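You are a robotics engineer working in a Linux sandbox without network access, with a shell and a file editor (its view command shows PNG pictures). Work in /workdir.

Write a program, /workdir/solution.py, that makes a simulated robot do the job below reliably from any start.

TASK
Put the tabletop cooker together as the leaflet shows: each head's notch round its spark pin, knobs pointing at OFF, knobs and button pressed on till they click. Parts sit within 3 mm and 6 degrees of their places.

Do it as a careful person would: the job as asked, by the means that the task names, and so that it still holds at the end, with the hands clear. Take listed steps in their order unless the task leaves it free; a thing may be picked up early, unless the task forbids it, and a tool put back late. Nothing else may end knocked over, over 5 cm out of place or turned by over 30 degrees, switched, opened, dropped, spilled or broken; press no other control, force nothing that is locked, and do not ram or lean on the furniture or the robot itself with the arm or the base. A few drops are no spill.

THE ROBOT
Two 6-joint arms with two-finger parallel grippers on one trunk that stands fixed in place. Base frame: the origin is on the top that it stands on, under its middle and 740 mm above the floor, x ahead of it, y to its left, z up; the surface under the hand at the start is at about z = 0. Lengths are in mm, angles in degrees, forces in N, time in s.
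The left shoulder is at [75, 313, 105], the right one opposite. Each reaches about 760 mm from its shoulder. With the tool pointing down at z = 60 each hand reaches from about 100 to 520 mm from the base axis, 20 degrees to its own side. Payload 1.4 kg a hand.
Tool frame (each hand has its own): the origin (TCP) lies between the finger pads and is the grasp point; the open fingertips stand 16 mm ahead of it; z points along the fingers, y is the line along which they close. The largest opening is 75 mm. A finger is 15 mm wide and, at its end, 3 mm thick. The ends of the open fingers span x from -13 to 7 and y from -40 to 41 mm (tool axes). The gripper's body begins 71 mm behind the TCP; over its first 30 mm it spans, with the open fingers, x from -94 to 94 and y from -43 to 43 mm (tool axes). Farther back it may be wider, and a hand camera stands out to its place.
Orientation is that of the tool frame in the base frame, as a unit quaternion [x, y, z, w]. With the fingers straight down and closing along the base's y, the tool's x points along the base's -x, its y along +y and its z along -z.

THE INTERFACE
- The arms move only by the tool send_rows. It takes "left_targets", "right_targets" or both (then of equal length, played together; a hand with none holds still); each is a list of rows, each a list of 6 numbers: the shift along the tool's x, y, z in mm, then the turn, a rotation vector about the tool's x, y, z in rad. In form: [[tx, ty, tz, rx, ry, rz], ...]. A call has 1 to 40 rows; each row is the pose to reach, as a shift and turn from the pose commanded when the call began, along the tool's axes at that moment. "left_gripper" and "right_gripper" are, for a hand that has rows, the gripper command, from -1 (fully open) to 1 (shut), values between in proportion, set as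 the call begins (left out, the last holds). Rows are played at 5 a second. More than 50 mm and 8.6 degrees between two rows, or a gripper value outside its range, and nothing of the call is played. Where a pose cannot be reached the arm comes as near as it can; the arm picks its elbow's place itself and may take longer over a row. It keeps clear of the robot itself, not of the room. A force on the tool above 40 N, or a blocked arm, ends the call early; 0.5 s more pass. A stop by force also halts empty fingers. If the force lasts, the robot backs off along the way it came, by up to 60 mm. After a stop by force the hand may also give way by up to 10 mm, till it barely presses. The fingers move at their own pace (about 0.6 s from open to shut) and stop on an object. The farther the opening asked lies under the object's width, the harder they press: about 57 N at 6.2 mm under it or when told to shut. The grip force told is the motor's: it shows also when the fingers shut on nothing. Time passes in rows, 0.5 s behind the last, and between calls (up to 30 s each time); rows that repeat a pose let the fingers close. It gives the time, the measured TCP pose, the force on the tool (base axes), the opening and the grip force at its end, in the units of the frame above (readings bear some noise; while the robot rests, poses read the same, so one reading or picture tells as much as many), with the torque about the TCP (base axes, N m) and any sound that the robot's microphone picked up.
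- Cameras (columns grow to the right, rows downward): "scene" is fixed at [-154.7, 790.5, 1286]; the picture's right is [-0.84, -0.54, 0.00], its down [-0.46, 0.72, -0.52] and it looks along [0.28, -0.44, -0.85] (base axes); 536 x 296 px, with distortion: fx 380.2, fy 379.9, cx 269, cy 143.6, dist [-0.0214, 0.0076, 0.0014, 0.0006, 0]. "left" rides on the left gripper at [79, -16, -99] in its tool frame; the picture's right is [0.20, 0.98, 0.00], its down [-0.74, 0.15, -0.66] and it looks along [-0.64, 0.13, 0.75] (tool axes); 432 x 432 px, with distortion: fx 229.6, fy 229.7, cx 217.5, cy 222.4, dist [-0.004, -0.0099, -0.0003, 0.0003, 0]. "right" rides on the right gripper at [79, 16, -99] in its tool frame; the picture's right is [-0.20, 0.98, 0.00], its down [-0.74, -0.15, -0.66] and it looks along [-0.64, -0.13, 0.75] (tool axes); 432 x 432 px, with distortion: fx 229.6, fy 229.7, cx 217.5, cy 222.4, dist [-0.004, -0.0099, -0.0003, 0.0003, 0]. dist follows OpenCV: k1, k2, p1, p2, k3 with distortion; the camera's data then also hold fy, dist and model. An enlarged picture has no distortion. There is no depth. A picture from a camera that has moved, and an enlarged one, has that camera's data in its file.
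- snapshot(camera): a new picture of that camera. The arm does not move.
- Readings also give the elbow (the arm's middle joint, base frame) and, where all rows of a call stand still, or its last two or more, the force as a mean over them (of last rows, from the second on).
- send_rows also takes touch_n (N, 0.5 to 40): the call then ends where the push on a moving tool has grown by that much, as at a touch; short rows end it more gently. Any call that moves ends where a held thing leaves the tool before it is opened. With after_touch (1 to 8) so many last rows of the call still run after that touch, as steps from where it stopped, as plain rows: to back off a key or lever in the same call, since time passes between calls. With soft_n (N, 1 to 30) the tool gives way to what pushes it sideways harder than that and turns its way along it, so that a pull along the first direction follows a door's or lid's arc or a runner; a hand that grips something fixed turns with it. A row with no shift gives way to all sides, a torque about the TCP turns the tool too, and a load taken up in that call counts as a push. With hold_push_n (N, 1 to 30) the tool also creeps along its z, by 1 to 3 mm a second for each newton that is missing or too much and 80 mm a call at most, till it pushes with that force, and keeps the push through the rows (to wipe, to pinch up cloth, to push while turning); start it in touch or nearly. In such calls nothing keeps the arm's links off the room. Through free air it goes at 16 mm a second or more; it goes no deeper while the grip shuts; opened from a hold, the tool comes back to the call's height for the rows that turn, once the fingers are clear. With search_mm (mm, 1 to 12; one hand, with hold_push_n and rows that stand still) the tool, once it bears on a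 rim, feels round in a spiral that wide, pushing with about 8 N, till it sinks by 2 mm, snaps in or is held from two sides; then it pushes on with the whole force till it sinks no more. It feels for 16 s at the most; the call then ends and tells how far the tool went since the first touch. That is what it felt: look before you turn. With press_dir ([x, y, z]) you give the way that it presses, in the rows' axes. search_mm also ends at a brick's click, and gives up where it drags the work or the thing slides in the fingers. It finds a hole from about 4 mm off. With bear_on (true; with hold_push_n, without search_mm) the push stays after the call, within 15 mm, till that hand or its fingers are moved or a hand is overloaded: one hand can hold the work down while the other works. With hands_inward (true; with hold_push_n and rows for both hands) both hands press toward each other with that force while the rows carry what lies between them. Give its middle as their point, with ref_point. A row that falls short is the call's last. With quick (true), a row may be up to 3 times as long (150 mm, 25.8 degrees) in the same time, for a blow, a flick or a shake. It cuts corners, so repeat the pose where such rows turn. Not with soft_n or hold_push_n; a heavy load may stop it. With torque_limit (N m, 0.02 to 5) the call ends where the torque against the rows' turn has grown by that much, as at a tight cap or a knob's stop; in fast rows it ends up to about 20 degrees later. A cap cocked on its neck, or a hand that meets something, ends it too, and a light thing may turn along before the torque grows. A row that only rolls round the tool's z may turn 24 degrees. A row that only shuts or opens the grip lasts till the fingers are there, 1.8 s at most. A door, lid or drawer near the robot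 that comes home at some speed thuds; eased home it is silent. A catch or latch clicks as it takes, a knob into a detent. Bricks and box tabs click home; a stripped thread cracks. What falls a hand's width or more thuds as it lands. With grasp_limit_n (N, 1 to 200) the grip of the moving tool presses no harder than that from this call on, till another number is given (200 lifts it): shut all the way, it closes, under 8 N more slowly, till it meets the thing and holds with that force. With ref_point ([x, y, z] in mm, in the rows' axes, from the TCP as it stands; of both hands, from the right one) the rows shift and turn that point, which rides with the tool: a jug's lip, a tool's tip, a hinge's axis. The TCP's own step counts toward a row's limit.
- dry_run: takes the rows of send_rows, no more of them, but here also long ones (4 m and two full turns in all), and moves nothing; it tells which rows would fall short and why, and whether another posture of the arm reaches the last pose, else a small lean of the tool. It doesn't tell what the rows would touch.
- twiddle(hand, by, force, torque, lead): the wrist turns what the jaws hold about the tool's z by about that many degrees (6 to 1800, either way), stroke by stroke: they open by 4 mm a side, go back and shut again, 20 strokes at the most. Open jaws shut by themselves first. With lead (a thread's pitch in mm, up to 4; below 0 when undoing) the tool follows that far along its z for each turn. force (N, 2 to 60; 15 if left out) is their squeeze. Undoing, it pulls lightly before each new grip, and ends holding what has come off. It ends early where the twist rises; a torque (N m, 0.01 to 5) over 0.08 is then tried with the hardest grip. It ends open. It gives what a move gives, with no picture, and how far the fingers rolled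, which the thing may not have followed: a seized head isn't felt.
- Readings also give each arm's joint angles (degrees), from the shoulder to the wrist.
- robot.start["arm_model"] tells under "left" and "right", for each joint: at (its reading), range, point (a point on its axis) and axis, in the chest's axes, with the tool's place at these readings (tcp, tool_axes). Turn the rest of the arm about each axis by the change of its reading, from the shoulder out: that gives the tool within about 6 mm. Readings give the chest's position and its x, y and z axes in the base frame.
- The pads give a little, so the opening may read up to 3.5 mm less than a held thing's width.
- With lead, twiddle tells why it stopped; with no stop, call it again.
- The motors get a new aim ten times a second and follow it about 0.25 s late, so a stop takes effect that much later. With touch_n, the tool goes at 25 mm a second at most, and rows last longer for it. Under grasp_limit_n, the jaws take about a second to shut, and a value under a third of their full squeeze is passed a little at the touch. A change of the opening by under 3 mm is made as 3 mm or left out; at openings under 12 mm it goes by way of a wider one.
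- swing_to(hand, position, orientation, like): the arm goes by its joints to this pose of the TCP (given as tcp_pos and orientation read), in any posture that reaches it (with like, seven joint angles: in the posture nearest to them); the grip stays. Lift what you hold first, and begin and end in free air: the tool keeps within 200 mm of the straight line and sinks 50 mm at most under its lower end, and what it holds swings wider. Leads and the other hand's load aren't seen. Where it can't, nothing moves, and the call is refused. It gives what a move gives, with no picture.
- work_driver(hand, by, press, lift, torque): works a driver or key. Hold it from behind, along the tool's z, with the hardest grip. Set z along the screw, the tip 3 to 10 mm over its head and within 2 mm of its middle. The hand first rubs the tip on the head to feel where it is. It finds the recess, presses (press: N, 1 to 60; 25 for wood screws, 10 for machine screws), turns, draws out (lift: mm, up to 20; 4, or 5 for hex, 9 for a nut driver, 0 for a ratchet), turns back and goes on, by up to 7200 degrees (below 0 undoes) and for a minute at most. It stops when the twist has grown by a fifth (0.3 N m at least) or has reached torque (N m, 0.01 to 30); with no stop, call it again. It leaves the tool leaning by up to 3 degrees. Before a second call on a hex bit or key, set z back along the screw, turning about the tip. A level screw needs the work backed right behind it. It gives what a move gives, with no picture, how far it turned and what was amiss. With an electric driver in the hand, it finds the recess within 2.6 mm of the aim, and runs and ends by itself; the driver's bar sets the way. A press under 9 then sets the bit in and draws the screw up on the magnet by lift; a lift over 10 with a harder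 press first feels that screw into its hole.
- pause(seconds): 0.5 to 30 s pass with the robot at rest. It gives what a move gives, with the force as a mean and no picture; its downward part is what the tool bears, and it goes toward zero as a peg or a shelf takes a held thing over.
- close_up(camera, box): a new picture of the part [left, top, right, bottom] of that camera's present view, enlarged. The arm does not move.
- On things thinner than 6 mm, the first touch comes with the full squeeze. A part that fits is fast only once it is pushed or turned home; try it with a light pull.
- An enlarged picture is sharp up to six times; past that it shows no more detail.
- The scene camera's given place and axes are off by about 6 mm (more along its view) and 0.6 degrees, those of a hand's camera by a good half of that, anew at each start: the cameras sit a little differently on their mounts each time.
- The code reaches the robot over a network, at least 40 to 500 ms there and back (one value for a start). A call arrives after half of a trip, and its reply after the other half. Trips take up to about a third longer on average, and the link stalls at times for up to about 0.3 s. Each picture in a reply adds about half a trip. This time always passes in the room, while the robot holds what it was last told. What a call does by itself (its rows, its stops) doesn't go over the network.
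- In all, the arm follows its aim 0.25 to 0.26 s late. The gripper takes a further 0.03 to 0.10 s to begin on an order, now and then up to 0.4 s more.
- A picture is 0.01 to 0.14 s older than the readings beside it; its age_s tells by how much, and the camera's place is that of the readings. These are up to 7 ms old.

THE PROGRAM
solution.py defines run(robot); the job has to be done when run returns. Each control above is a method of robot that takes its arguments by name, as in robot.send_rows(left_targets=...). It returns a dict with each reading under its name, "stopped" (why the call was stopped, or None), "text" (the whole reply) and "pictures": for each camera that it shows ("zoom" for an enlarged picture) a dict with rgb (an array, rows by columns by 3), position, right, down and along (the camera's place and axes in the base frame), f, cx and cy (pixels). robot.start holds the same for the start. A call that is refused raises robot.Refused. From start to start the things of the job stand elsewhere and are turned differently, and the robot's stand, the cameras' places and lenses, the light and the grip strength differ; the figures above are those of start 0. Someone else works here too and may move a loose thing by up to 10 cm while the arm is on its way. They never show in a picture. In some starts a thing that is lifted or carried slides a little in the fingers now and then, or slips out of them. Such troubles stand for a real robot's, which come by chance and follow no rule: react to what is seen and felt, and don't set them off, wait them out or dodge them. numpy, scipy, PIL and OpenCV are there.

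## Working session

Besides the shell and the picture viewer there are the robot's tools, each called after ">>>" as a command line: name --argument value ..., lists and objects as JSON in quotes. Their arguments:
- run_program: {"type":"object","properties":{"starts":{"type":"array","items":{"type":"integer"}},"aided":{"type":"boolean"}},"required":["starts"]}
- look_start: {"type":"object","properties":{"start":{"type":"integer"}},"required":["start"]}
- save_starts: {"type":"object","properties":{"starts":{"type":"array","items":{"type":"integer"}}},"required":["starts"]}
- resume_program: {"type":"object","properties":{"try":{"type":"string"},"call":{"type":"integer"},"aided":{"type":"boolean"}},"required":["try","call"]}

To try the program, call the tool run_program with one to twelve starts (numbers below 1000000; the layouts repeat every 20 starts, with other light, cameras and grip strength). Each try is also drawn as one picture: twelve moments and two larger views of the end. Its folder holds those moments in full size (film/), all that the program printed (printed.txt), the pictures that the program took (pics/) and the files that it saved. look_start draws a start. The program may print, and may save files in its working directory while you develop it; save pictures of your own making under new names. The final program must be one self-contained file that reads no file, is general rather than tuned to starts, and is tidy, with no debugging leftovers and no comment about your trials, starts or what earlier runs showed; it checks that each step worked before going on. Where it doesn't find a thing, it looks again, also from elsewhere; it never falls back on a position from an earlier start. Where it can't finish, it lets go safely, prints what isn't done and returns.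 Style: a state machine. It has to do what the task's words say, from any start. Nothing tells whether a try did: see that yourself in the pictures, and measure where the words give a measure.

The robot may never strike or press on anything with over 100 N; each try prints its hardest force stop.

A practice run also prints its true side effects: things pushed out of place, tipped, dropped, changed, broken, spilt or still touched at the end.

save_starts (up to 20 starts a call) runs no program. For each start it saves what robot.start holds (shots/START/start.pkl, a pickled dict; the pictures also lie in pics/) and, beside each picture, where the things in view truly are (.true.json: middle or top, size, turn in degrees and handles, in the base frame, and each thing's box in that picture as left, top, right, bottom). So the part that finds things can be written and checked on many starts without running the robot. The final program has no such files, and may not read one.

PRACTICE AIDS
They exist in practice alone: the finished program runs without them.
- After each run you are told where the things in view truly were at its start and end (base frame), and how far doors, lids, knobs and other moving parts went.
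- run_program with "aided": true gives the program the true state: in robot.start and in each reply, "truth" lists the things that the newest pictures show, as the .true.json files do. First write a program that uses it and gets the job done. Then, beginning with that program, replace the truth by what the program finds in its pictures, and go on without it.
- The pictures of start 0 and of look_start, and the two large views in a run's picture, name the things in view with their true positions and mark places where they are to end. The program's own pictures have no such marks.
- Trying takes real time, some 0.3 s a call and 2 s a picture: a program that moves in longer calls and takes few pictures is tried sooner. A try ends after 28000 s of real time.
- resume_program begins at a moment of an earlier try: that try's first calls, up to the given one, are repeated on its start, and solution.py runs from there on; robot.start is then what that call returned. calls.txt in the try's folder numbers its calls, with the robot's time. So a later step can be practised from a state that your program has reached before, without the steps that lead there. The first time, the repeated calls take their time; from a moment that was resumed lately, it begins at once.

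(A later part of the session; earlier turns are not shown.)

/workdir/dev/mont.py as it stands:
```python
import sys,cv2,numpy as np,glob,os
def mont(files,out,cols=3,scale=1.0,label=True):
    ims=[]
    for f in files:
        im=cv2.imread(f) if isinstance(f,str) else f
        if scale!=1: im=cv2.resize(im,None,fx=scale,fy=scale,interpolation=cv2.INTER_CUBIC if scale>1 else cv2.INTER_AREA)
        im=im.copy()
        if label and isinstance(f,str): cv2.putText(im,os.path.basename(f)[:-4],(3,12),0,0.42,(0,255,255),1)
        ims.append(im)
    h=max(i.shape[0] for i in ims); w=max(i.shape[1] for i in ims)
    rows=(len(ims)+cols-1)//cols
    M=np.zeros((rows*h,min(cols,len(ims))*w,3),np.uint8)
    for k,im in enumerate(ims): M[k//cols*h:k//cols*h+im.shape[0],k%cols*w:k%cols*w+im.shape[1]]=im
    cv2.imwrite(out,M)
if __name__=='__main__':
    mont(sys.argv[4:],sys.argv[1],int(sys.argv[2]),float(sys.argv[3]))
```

View /workdir/dev/m.png

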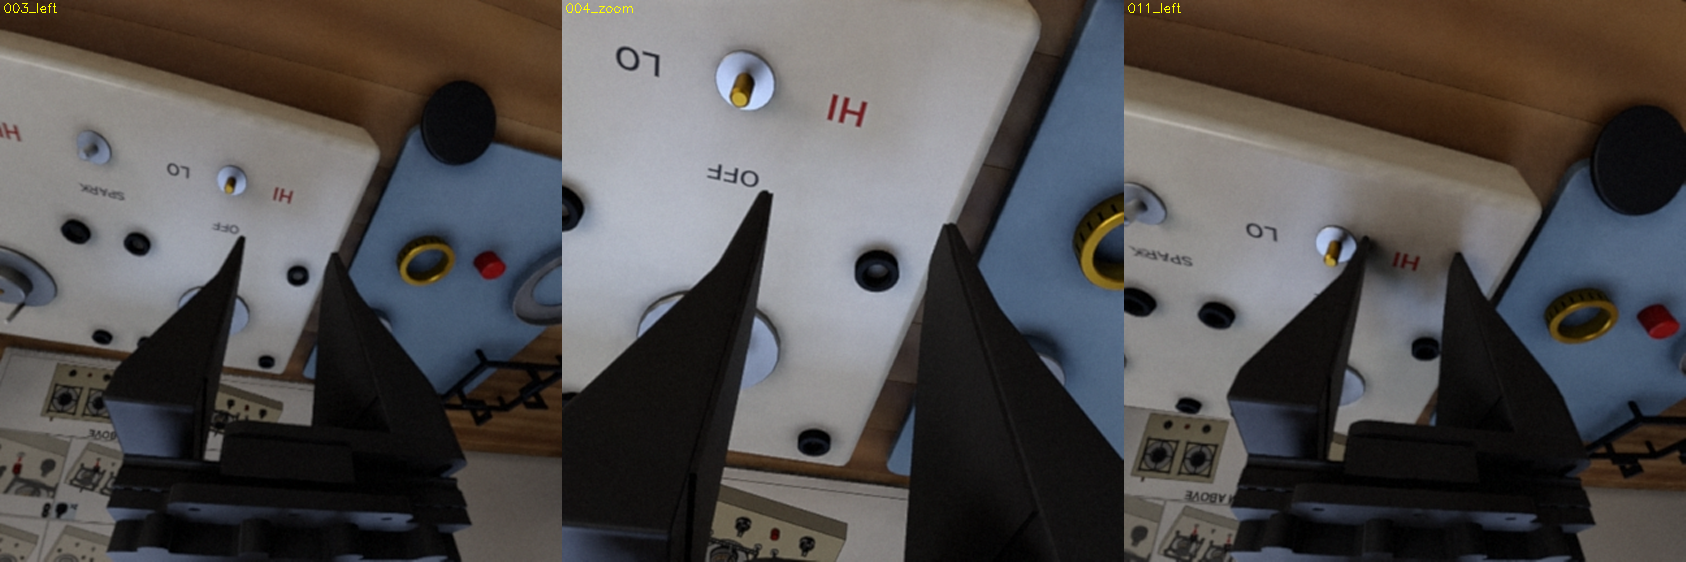

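```bash
cd /workdir; cat > dev/base0.py <<'E'
import numpy as np, cv2, pickle, time
from scipy.spatial.transform import Rotation as Rot
def rv(v): return Rot.from_rotvec(v).as_matrix()
def logr(R): return Rot.from_matrix(R).as_rotvec()
def rz(d): return rv([0,0,np.radians(d)])
def ry(d): return rv([0,np.radians(d),0])
def rx(d): return rv([np.radians(d),0,0])
def T(R=np.eye(3),p=(0,0,0)):
    M=np.eye(4); M[:3,:3]=R; M[:3,3]=p; return M
inv=np.linalg.inv
DOWN=np.diag([-1.,1,-1])
def down(yaw=0,pitch=0,roll=0):
    "pitch>0: fingers lean outward"
    return rz(yaw)@ry(-pitch)@rx(roll)@DOWN
class Kin:
    def __init__(s,m,chest):
        u=[0,1,3,4,5,6]
        s.at=np.array(m['at'])[u]; s.rng=np.array(m['range'])[u]; s.pt=np.array(m['point'])[u]+chest; s.ax=np.array(m['axis'])[u]
        s.ax/=np.linalg.norm(s.ax,axis=1)[:,None]
        s.T0=T(Rot.from_matrix(np.array(m['tool_axes']).T).as_matrix(),np.array(m['tcp'])+chest)
    def fk(s,q,jac=False):
        M=np.eye(4); A=[];P=[]
        Rs=Rot.from_rotvec(s.ax*np.radians(q-s.at)[:,None]).as_matrix()
        for R,a,p in zip(Rs,s.ax,s.pt):
            A.append(M[:3,:3]@a); P.append(M[:3,:3]@p+M[:3,3])
            M=M@T(R,p-R@p)
        M=M@s.T0
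        if not jac: return M
        A=np.array(A);P=np.array(P)
        return M,np.vstack([np.cross(A,M[:3,3]-P).T,A.T])
    def ik(s,G,q):
        q=np.array(q,float); w=np.array([1,1,1,200,200,200.])
        for i in range(40):
            M,J=s.fk(q,True)
            e=np.r_[G[:3,3]-M[:3,3],logr(G[:3,:3]@M[:3,:3].T)]*w
            if np.linalg.norm(e)<0.02: break
            J=J*w[:,None]
            d=np.degrees(np.linalg.solve(J.T@J+np.eye(6)*20,J.T@e)); q+=d*min(1,25/np.abs(d).max())
        return q,(min((q-s.rng[:,0]).min(),(s.rng[:,1]-q).min()) if np.linalg.norm(e)<0.5 else -99)
class Hand:
    def __init__(s,robot,n):
        s.r=robot; s.n=n; s.kin=Kin(robot.start['arm_model'][n],np.array([0,0,105.])); s.read(robot.start); s.log=[]
    def read(s,r):
        n=s.n; s.T=T(Rot.from_quat(r[n+'_orientation']).as_matrix(),r[n+'_tcp_pos']); s.q=np.array(r[n+'_joint angles'])[[0,1,3,4,5,6]]
        s.w=r[n+'_gripper_width']; s.F=np.array(r.get(n+'_mean force',r[n+'_contact_force'])); s.last=r
    def rows(s,rows,grip=None,**k):
        k[s.n+'_targets']=[[float(x) for x in r] for r in rows]
        if grip is not None: k[s.n+'_gripper']=float(np.clip(1-grip/37.5,-1,1))
        r=s.r.send_rows(**k); s.read(r)
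        if r['stopped']: print('STOP',r['stopped'])
        return r
    def move(s,G,step=35,hold=0,**k):
        D=inv(s.T)@G; d=np.r_[D[:3,3],logr(D[:3,:3])]
        n=int(max(1,np.ceil(np.linalg.norm(d[:3])/step),np.ceil(np.degrees(np.linalg.norm(d[3:]))/8)))
        return s.rows([d*(i+1)/n for i in range(n)]+[d]*hold,**k)
    def snap(s,tag,P=None,zoom=None,uv=None):
        if zoom is None: p=s.r.snapshot(camera=s.n)['pictures'][s.n]; s.pic=p
        else:
            if uv is None:
                p=s.pic; d=np.array(P)-p['position']; z=d@p['along']; uv=p['cx']+p['f']*(d@p['right'])/z, p['cy']+p['f']*(d@p['down'])/z
            h=216/zoom; u,v=np.clip(uv,h,432-h)
            p=s.r.close_up(camera=s.n,box=[int(u-h),int(v-h),int(u+h),int(v+h)])['pictures']['zoom']
        s.log.append(dict(p,tag=tag,hand=s.n,T=s.T.copy(),q=s.q.copy(),w=s.w))
        return p
E
cat dev/base0.py > solution.py; cat >> solution.py <<'E'
def run(robot):
    tr=robot.start['truth']
    H={n:Hand(robot,n) for n in('left','right')}
    ck=np.array([t for t in tr if t['name']=='tabletop cooker'][0]['centre'])
    for n,h in H.items():
        sg=1 if n=='left' else -1
        home=h.T.copy(); home[2,3]=140
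        h.move(home)
        def go(p,yaw,pitch=0,roll=0):
            G=T(down(yaw,pitch,roll),p); q,m=h.kin.ik(G,h.q)
            if m<1: print('skip',p,yaw,pitch,roll,m); return False
            h.move(G,hold=2); return True
        for t in tr:
            if t['name'] in('tabletop cooker','drying board','cooker leaflet','napkin'): continue
            c=np.array(t['centre'])
            if (c[1]-ck[1])*sg<0: continue
            az=np.degrees(np.arctan2(c[1]-300*sg,c[0]-60))
            for off,z in((45,120),(-35,105)):
                if go(np.r_[c[:2],z]+rz(az)@[off,0,0],az):
                    h.snap(t['name']); dist=np.linalg.norm(c-h.pic['position'])
                    h.snap(t['name'],c,min(6,432/(229*(t['size'][0]+45)/dist)))
        h.move(home)
        for dx,dy,z,yaw,pitch,roll in[(0,60,140,-30,0,0),(40,60,140,-30,0,0),(80,60,140,0,5,0),(-40,60,140,0,0,0),(-40,60,140,-60,0,0),(0,0,140,-60,5,0),(0,0,140,-110,0,0),(-60,0,120,-30,0,0),(-60,70,110,-30,0,0),(-100,70,110,20,0,0),(0,60,190,-30,15,0),(40,70,120,40,0,0),(-40,70,140,-40,0,20),(-40,70,140,-40,0,-20)]:
            if go([ck[0]+dx,ck[1]+dy*sg,z],yaw*sg,pitch,roll):
                h.snap('cooker'); h.snap('cooker',zoom=1.5,uv=(216,144))
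                if z<=120:
                    h.snap('shaft',[ck[0]-88,ck[1]+75*sg,62],5); h.snap('stem',[ck[0]-88,ck[1],62],5); h.snap('burner',[ck[0]+35,ck[1]+75*sg,62],3)
        h.move(home)
    pickle.dump(H['left'].log+H['right'].log,open('log.pkl','wb'))
E
```

```text
(no output)
```

>>> run_program --starts '[1,4]' --aided true

```text
start 1: the program ran to its end; ended at 95 s after 123 calls; force stops 0; side effects: none; picture: runs/004_start1/film.png
truly, at the start (base frame, mm): tabletop cooker middle [344.0, 76.0, 41.0], turned -92.0 degrees; drip ring middle [311.0, 485.0, 16.0], turned 101.0 degrees; burner head middle [413.0, 312.0, 20.0], turned -115.0 degrees; flame ring middle [313.0, 329.0, 17.0], turned 77.0 degrees; burner lid middle [208.0, 295.0, 14.0], turned 27.0 degrees; pan support middle [483.0, 528.0, 28.0], turned 93.0 degrees; drip ring middle [283.0, -338.0, 16.0], turned -27.0 degrees; burner head middle [413.0, -152.0, 20.0], turned -65.0 degrees; flame ring middle [324.0, -153.0, 17.0], turned 57.0 degrees; burner lid middle [216.0, -163.0, 16.0], turned 124.0 degrees; pan support middle [466.0, -363.0, 28.0], turned 159.0 degrees; cooker knob middle [484.0, 332.0, 24.0], turned -100.0 degrees; cooker knob middle [493.0, -152.0, 24.0], turned -90.0 degrees; spark button middle [304.0, 387.0, 19.0], turned 24.0 degrees; drying board middle [373.0, -235.0, 5.0], turned -90.0 degrees; drying board middle [373.0, 395.0, 5.0], turned -90.0 degrees
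truly, at the end (base frame, mm): tabletop cooker middle [344.0, 76.0, 41.0], turned -92.0 degrees; drip ring middle [311.0, 485.0, 16.0], turned 101.0 degrees; burner head middle [413.0, 312.0, 20.0], turned -115.0 degrees; flame ring middle [313.0, 329.0, 17.0], turned 77.0 degrees; burner lid middle [208.0, 295.0, 14.0], turned 27.0 degrees; pan support middle [483.0, 528.0, 28.0], turned 93.0 degrees; drip ring middle [283.0, -338.0, 16.0], turned -27.0 degrees; burner head middle [413.0, -152.0, 20.0], turned -65.0 degrees; flame ring middle [324.0, -153.0, 17.0], turned 57.0 degrees; burner lid middle [216.0, -163.0, 16.0], turned 124.0 degrees; pan support middle [492.0, -435.0, 28.0], turned 157.0 degrees; cooker knob middle [484.0, 332.0, 24.0], turned -100.0 degrees; cooker knob middle [493.0, -152.0, 24.0], turned -90.0 degrees; spark button middle [304.0, 387.0, 19.0], turned 24.0 degrees; drying board middle [373.0, -235.0, 5.0], turned -90.0 degrees; drying board middle [373.0, 395.0, 5.0], turned -90.0 degrees
skip [457.97402118 313.52886191 120.        ] 1.9469821253479649 0 0 -1.8725427813254214
skip [522.61217503 549.35124328 120.        ] 28.324982309811237 0 0 -99
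skip [452.19053053 511.39347745 105.        ] 28.324982309811237 0 0 -99
skip [528.87238542 335.38659513 120.        ] 4.316027519865624 0 0 -99
skip [np.float64(384.0), np.float64(136.0), 140] -30 0 0 -0.033669167659923005
skip [ 454.50009956 -134.60052483  120.        ] 22.74652341829881 0 0 -99
skip [ 510.46782565 -369.90017984  120.        ] -8.820379552021057 0 0 -99
skip [ 535.58134062 -137.44563877  120.        ] 18.870499226794006 0 0 -99
skip [ 459.88117952 -163.32005873  105.        ] 18.870499226794006 0 0 -5.492941190006746
skip [np.float64(344.0), np.float64(16.0), 140] 30 0 0 -99
skip [np.float64(384.0), np.float64(16.0), 140] 30 0 0 -99
skip [np.float64(424.0), np.float64(16.0), 140] 0 5 0 -99
skip [np.float64(304.0), np.float64(16.0), 140] 0 0 0 -4.1627641959688475
skip [np.float64(304.0), np.float64(16.0), 140] 60 0 0 -8.82597984481231
skip [np.float64(344.0), np.float64(76.0), 140] 60 5 0 -99
skip [np.float64(344.0), np.float64(76.0), 140] 110 0 0 -99
skip [np.float64(284.0), np.float64(76.0), 120] 30 0 0 -99
skip [np.float64(344.0), np.float64(16.0), 190] 30 15 0 -3.2935462775273123
skip [np.float64(384.0), np.float64(6.0), 120] -40 0 0 -5.239221823622827
skip [np.float64(304.0), np.float64(6.0), 140] 40 0 20 -0.03322892267571831
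skip [np.float64(304.0), np.float64(6.0), 140] 40 0 -20 -16.89005224969702

start 4: the program ran to its end; ended at 78 s after 108 calls; force stops 0; side effects: none; picture: runs/004_start4/film.png
truly, at the start (base frame, mm): tabletop cooker middle [358.0, 130.0, 41.0], turned -90.0 degrees; drip ring middle [231.0, 573.0, 13.0], turned 107.0 degrees; burner head middle [413.0, 362.0, 20.0], turned -115.0 degrees; flame ring middle [324.0, 353.0, 17.0], turned -68.0 degrees; burner lid middle [209.0, 346.0, 14.0], turned -32.0 degrees; pan support middle [526.0, 529.0, 28.0], turned 144.0 degrees; drip ring middle [334.0, -226.0, 16.0], turned -124.0 degrees; burner head middle [413.0, -102.0, 20.0], turned -65.0 degrees; flame ring middle [317.0, -70.0, 17.0], turned 98.0 degrees; burner lid middle [205.0, -100.0, 13.0], turned -128.0 degrees; pan support middle [497.0, -247.0, 28.0], turned 169.0 degrees; cooker knob middle [566.0, 401.0, 14.0], turned 64.0 degrees; cooker knob middle [493.0, -102.0, 24.0], turned -90.0 degrees; spark button middle [361.0, 425.0, 19.0], turned -90.0 degrees; drying board middle [373.0, -185.0, 5.0], turned -90.0 degrees; drying board middle [373.0, 445.0, 5.0], turned -90.0 degrees
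truly, at the end (base frame, mm): tabletop cooker middle [358.0, 130.0, 41.0], turned -90.0 degrees; drip ring middle [231.0, 573.0, 13.0], turned 107.0 degrees; burner head middle [413.0, 362.0, 20.0], turned -115.0 degrees; flame ring middle [324.0, 353.0, 17.0], turned -68.0 degrees; burner lid middle [209.0, 346.0, 14.0], turned -32.0 degrees; pan support middle [526.0, 529.0, 28.0], turned 144.0 degrees; drip ring middle [334.0, -226.0, 16.0], turned -124.0 degrees; burner head middle [413.0, -102.0, 20.0], turned -65.0 degrees; flame ring middle [317.0, -70.0, 17.0], turned 98.0 degrees; burner lid middle [205.0, -100.0, 13.0], turned -128.0 degrees; pan support middle [497.0, -247.0, 28.0], turned 169.0 degrees; cooker knob middle [566.0, 401.0, 14.0], turned 64.0 degrees; cooker knob middle [493.0, -102.0, 24.0], turned -90.0 degrees; spark button middle [361.0, 425.0, 19.0], turned -90.0 degrees; drying board middle [373.0, -185.0, 5.0], turned -90.0 degrees; drying board middle [373.0, 445.0, 5.0], turned -90.0 degrees
skip [457.32156565 369.78452428 120.        ] 9.96167645002725 0 0 -3.376284827406394
skip [566.38693569 548.84679887 120.        ] 26.170254465776434 0 0 -99
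skip [494.58793891 513.56360088 105.        ] 26.170254465776434 0 0 -99
skip [610.12948154 409.80845383 120.        ] 11.28815528787273 0 0 -99
skip [531.67706991 394.14898036 105.        ] 11.28815528787273 0 0 -99
skip [np.float64(318.0), np.float64(200.0), 140] -40 0 -20 0.04704998592879406
skip [452.2475939  -79.98576886 120.        ] 29.28835088284318 0 0 -99
skip [350.53244643 -39.99041759 120.        ] 41.82668594737858 0 0 0.15676429318411067
skip [ 541.67265004 -241.58203558  120.        ] 6.915142637334248 0 0 -99
skip [ 462.25460553 -251.21397233  105.        ] 6.915142637334248 0 0 0.5822142020894745
skip [533.924309   -83.28634369 120.        ] 24.573425294217593 0 0 -99
skip [ 461.16998189 -116.55506602  105.        ] 24.573425294217593 0 0 -99
skip [np.float64(358.0), np.float64(70.0), 140] 30 0 0 -99
skip [np.float64(398.0), np.float64(70.0), 140] 30 0 0 -99
skip [np.float64(438.0), np.float64(70.0), 140] 0 5 0 -99
skip [np.float64(318.0), np.float64(70.0), 140] 0 0 0 -99
skip [np.float64(318.0), np.float64(70.0), 140] 60 0 0 -99
skip [np.float64(358.0), np.float64(130.0), 140] 60 5 0 -99
skip [np.float64(358.0), np.float64(130.0), 140] 110 0 0 -99
skip [np.float64(298.0), np.float64(130.0), 120] 30 0 0 -99
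skip [np.float64(298.0), np.float64(60.0), 110] 30 0 0 -10.970897610445348
skip [np.float64(358.0), np.float64(70.0), 190] 30 15 0 -99
skip [np.float64(398.0), np.float64(60.0), 120] -40 0 0 -99
skip [np.float64(318.0), np.float64(60.0), 140] 40 0 20 -99
skip [np.float64(318.0), np.float64(60.0), 140] 40 0 -20 -99
```

```bash
cd /workdir; ls -la --time-style=full-iso runs/*/log.pkl runs/*/solution.py
```

```text
-rw-r--r-- 1 agent agent      547 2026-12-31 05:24:19.954660490 +0000 runs/002_start1/solution.py
-rw-r--r-- 1 agent agent     1365 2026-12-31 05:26:32.783291647 +0000 runs/003_start1/solution.py
-rw-r--r-- 1 agent agent 47085589 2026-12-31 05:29:07.469504627 +0000 runs/004_start1/log.pkl
-rw-r--r-- 1 agent agent     5040 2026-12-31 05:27:45.898300283 +0000 runs/004_start1/solution.py
-rw-r--r-- 1 agent agent 40919656 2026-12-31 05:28:56.189504151 +0000 runs/004_start4/log.pkl
-rw-r--r-- 1 agent agent     5040 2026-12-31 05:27:46.904192792 +0000 runs/004_start4/solution.py
```

```bash
cd /workdir; cat > dev/lg.py <<'E'
import pickle,sys,cv2,numpy as np
sys.path.insert(0,'/workdir/dev')
from mont import mont
def show(L,idx,cols=4,scale=1,gam=1.0,out='/workdir/dev/m.png'):
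    ims=[]
    for i in idx:
        im=(255*(L[i]['rgb'][...,::-1]/255.)**gam).astype(np.uint8).copy(); cv2.putText(im,f"{i} {L[i]['tag']} {L[i]['hand']}",(3,12),0,0.42,(0,255,255),1); ims.append(im)
    mont(ims,out,cols,scale)
E
python3 -c "
import sys; sys.path.insert(0,'dev')
from lg import *
L=pickle.load(open('runs/004_start1/log.pkl','rb'))
idx=[i for i,p in enumerate(L) if p['f']>240 and p['tag'] not in ('cooker','shaft','stem','burner')]
print(idx); show(L,idx[:16],4,1,0.7)
"
```

```text
[1, 3, 5, 7, 9, 11, 13, 15, 17, 19, 59, 61, 63, 65, 67, 69, 71, 73]
```

View /workdir/dev/m.png

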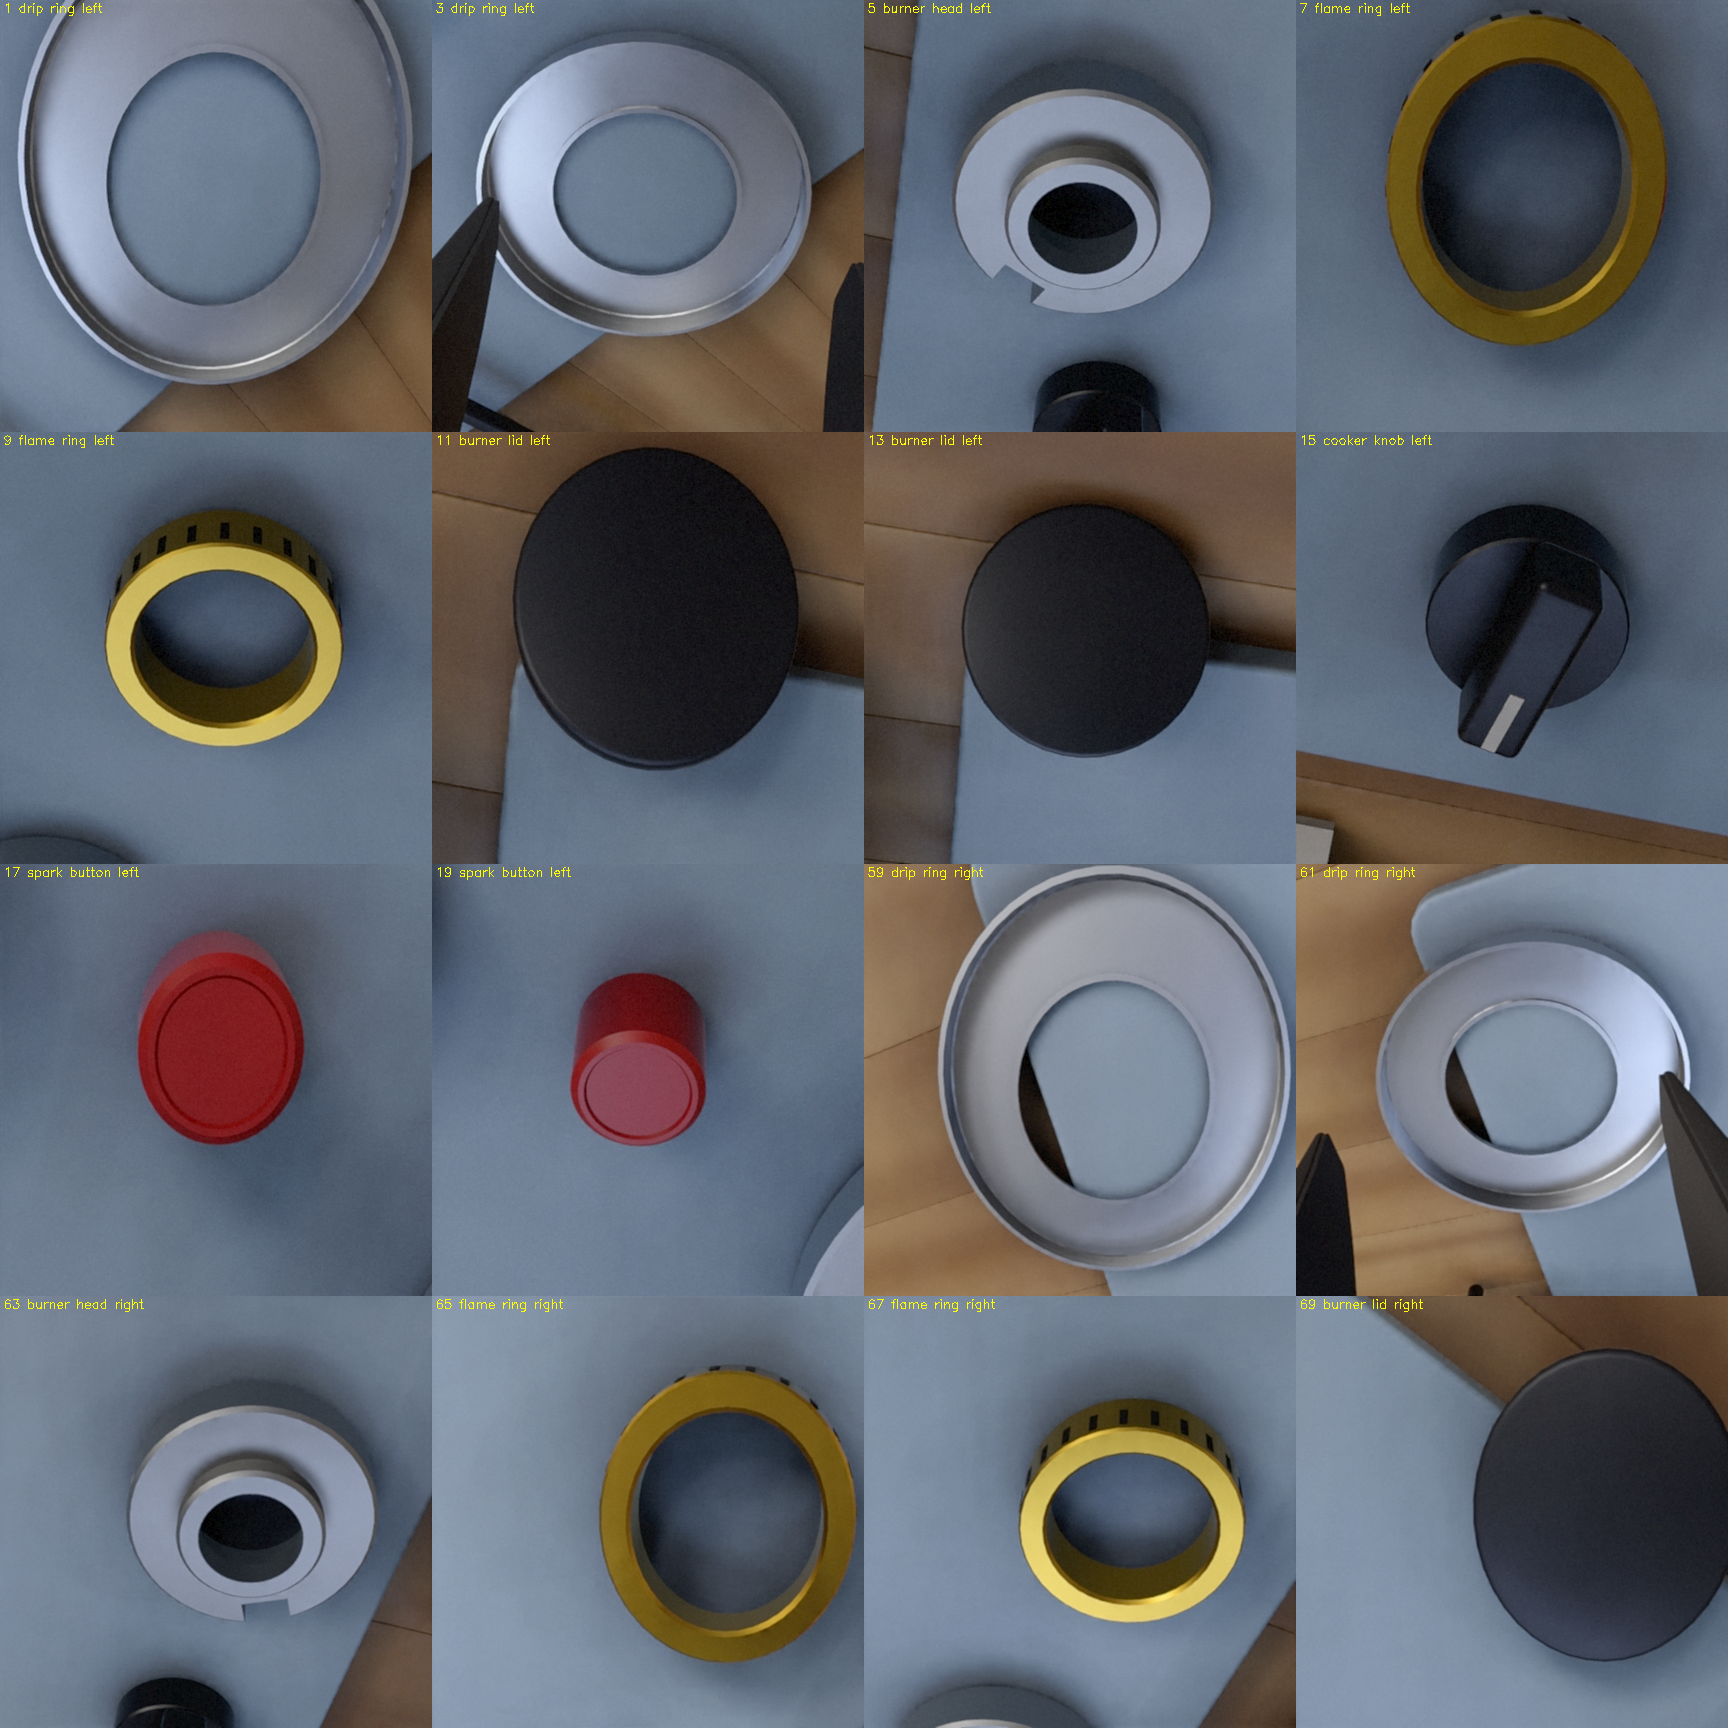

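```bash
cd /workdir; python3 -c "
import sys; sys.path.insert(0,'dev')
from lg import *
L=pickle.load(open('runs/004_start1/log.pkl','rb'))
print([(i,p['tag']) for i,p in enumerate(L) if i>19])
show(L,[20,21,23,25,35,36,37,38,39,40,41,42,45,53,71,73],4,1,0.8)
"
```

```text
[(20, 'cooker'), (21, 'cooker'), (22, 'cooker'), (23, 'cooker'), (24, 'cooker'), (25, 'cooker'), (26, 'cooker'), (27, 'cooker'), (28, 'cooker'), (29, 'cooker'), (30, 'cooker'), (31, 'cooker'), (32, 'cooker'), (33, 'cooker'), (34, 'shaft'), (35, 'stem'), (36, 'burner'), (37, 'cooker'), (38, 'cooker'), (39, 'shaft'), (40, 'stem'), (41, 'burner'), (42, 'cooker'), (43, 'cooker'), (44, 'shaft'), (45, 'stem'), (46, 'burner'), (47, 'cooker'), (48, 'cooker'), (49, 'cooker'), (50, 'cooker'), (51, 'shaft'), (52, 'stem'), (53, 'burner'), (54, 'cooker'), (55, 'cooker'), (56, 'cooker'), (57, 'cooker'), (58, 'drip ring'), (59, 'drip ring'), (60, 'drip ring'), (61, 'drip ring'), (62, 'burner head'), (63, 'burner head'), (64, 'flame ring'), (65, 'flame ring'), (66, 'flame ring'), (67, 'flame ring'), (68, 'burner lid'), (69, 'burner lid'), (70, 'burner lid'), (71, 'burner lid'), (72, 'pan support'), (73, 'pan support'), (74, 'cooker'), (75, 'cooker'), (76, 'shaft'), (77, 'stem'), (78, 'burner'), (79, 'cooker'), (80, 'cooker'), (81, 'shaft'), (82, 'stem'), (83, 'burner')]
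```

View /workdir/dev/m.png

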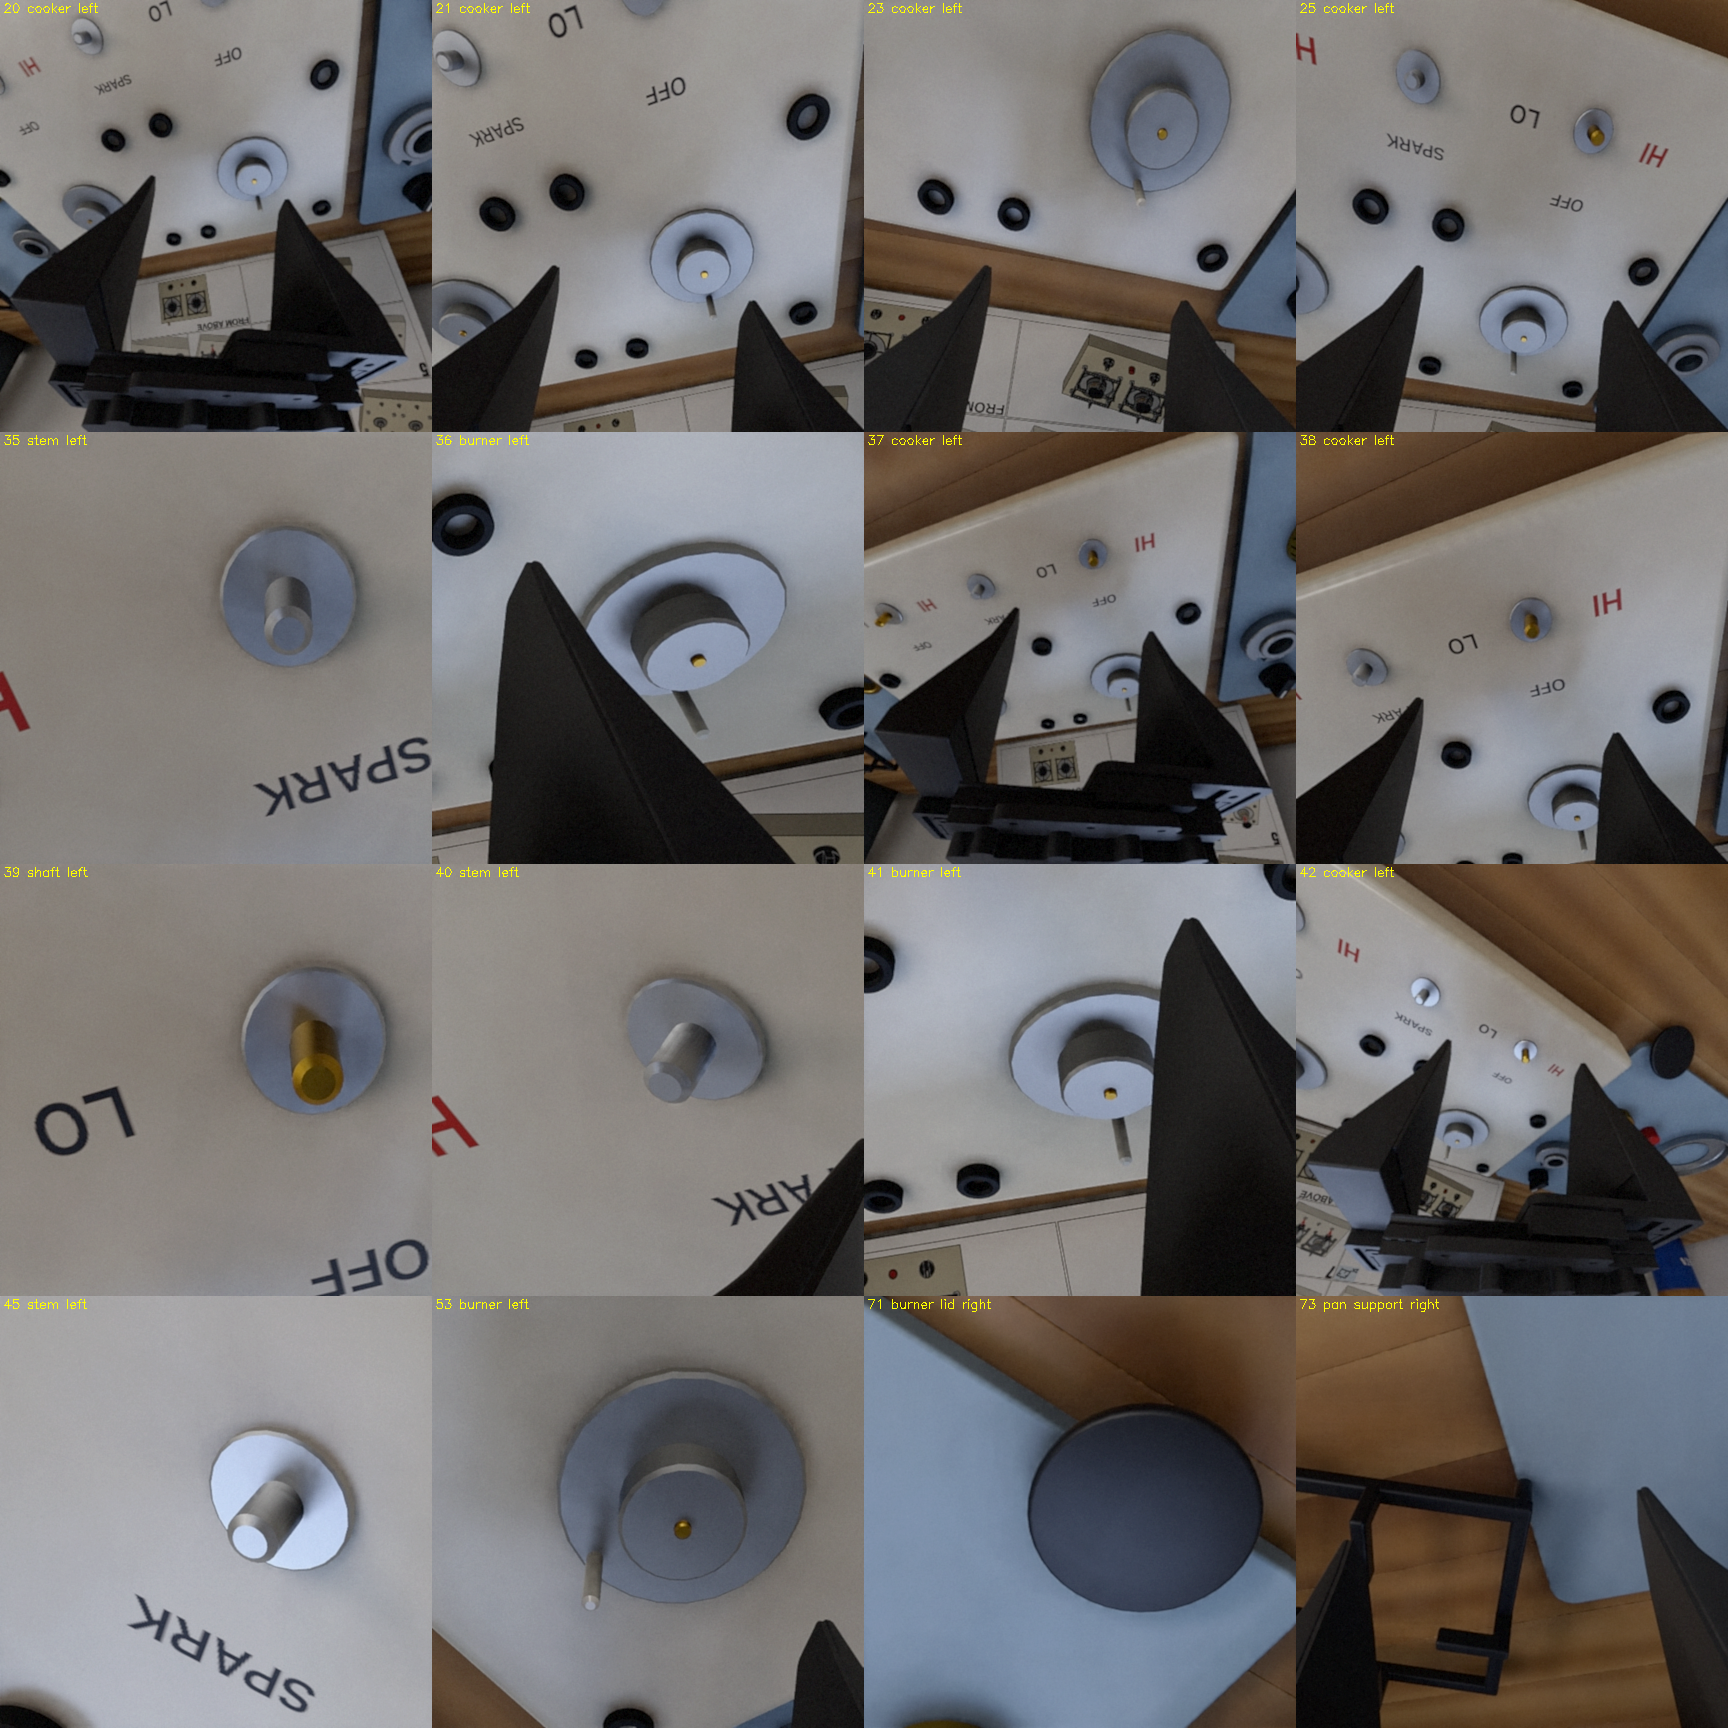

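```bash
cd /workdir; cat > dev/rect.py <<'E'
import sys; sys.path.insert(0,'dev')
from lg import *
def rect(p,c,z,half=200,s=1.4):
    n=int(2*half*s); g=(np.arange(n)-n/2)/s
    X,Y=np.meshgrid(c[0]-g,c[1]-g,indexing='ij')
    d=np.stack([X,Y,0*X+z],-1)-p['position']; zz=np.maximum(d@p['along'],1)
    u=p['cx']+p['f']*(d@p['right'])/zz; v=p['cy']+p['f']*(d@p['down'])/zz
    im=cv2.remap(p['rgb'][...,::-1].copy(),u.astype('f4'),v.astype('f4'),1)
    for k in range(-200,201,50):
        a=int(n/2+k*s); cv2.line(im,(a,0),(a,n),(0,255,0) if k==0 else (0,140,0)); cv2.line(im,(0,a),(n,a),(0,255,0) if k==0 else (0,140,0))
    return im
L=pickle.load(open('runs/004_start4/log.pkl','rb'))
idx=[i for i,p in enumerate(L) if p['tag']=='cooker' and p['f']<240]; print(idx)
S=pickle.load(open('shots/4/start.pkl','rb'))['scene']
mont([rect(S,(350,130),56)]+[rect(L[i],(350,130),56) for i in [idx[k] for k in (0,3,4,6,9,10,12,13)]],'dev/m.png',3)
E
python3 dev/rect.py
```

```text
[18, 20, 22, 24, 26, 28, 30, 32, 37, 42, 47, 49, 54, 68]Traceback (most recent call last):
  File "/workdir/dev/rect.py", line 14, in <module>
    S=pickle.load(open('shots/4/start.pkl','rb'))['scene']
      ~~~~~~~~~~~~~~~~~~~~~~~~~~~~~~~~~~~~~~~~~~~^^^^^^^^^
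KeyError: 'scene'
```

View /workdir/dev/m.png

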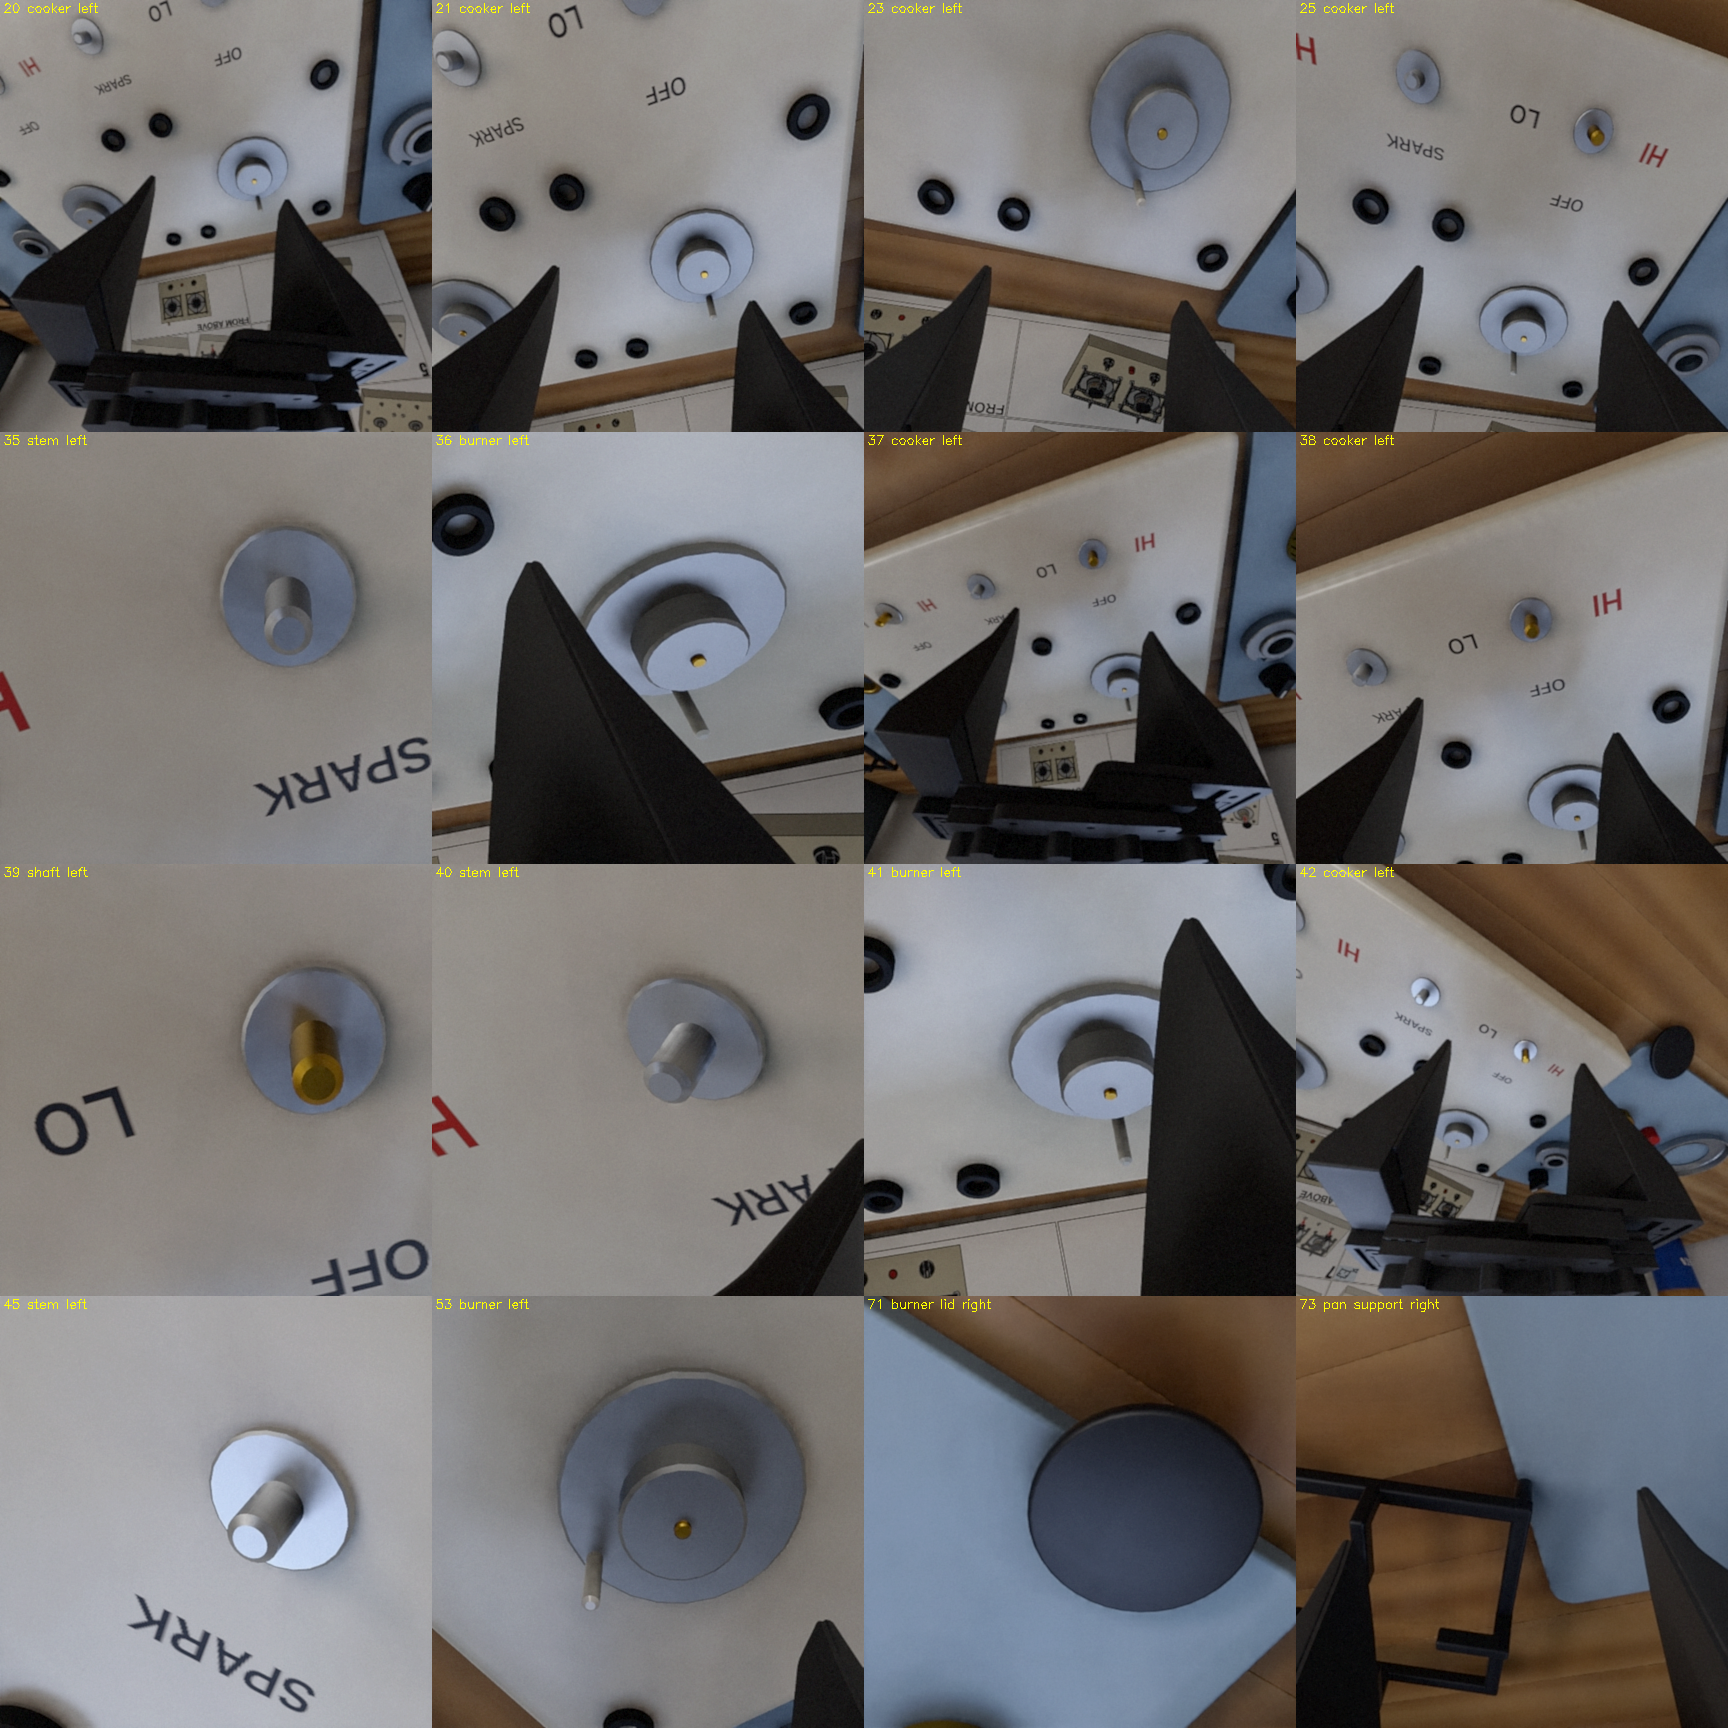

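```bash
cd /workdir; rm dev/m.png; sed -i "s/'rb'))\['scene'\]/'rb'))['pictures']['scene']/; s/(0,3,4,6,9,10,12,13)/(0,3,6,10,13)/" dev/rect.py; python3 dev/rect.py
```

```text
[18, 20, 22, 24, 26, 28, 30, 32, 37, 42, 47, 49, 54, 68]
```

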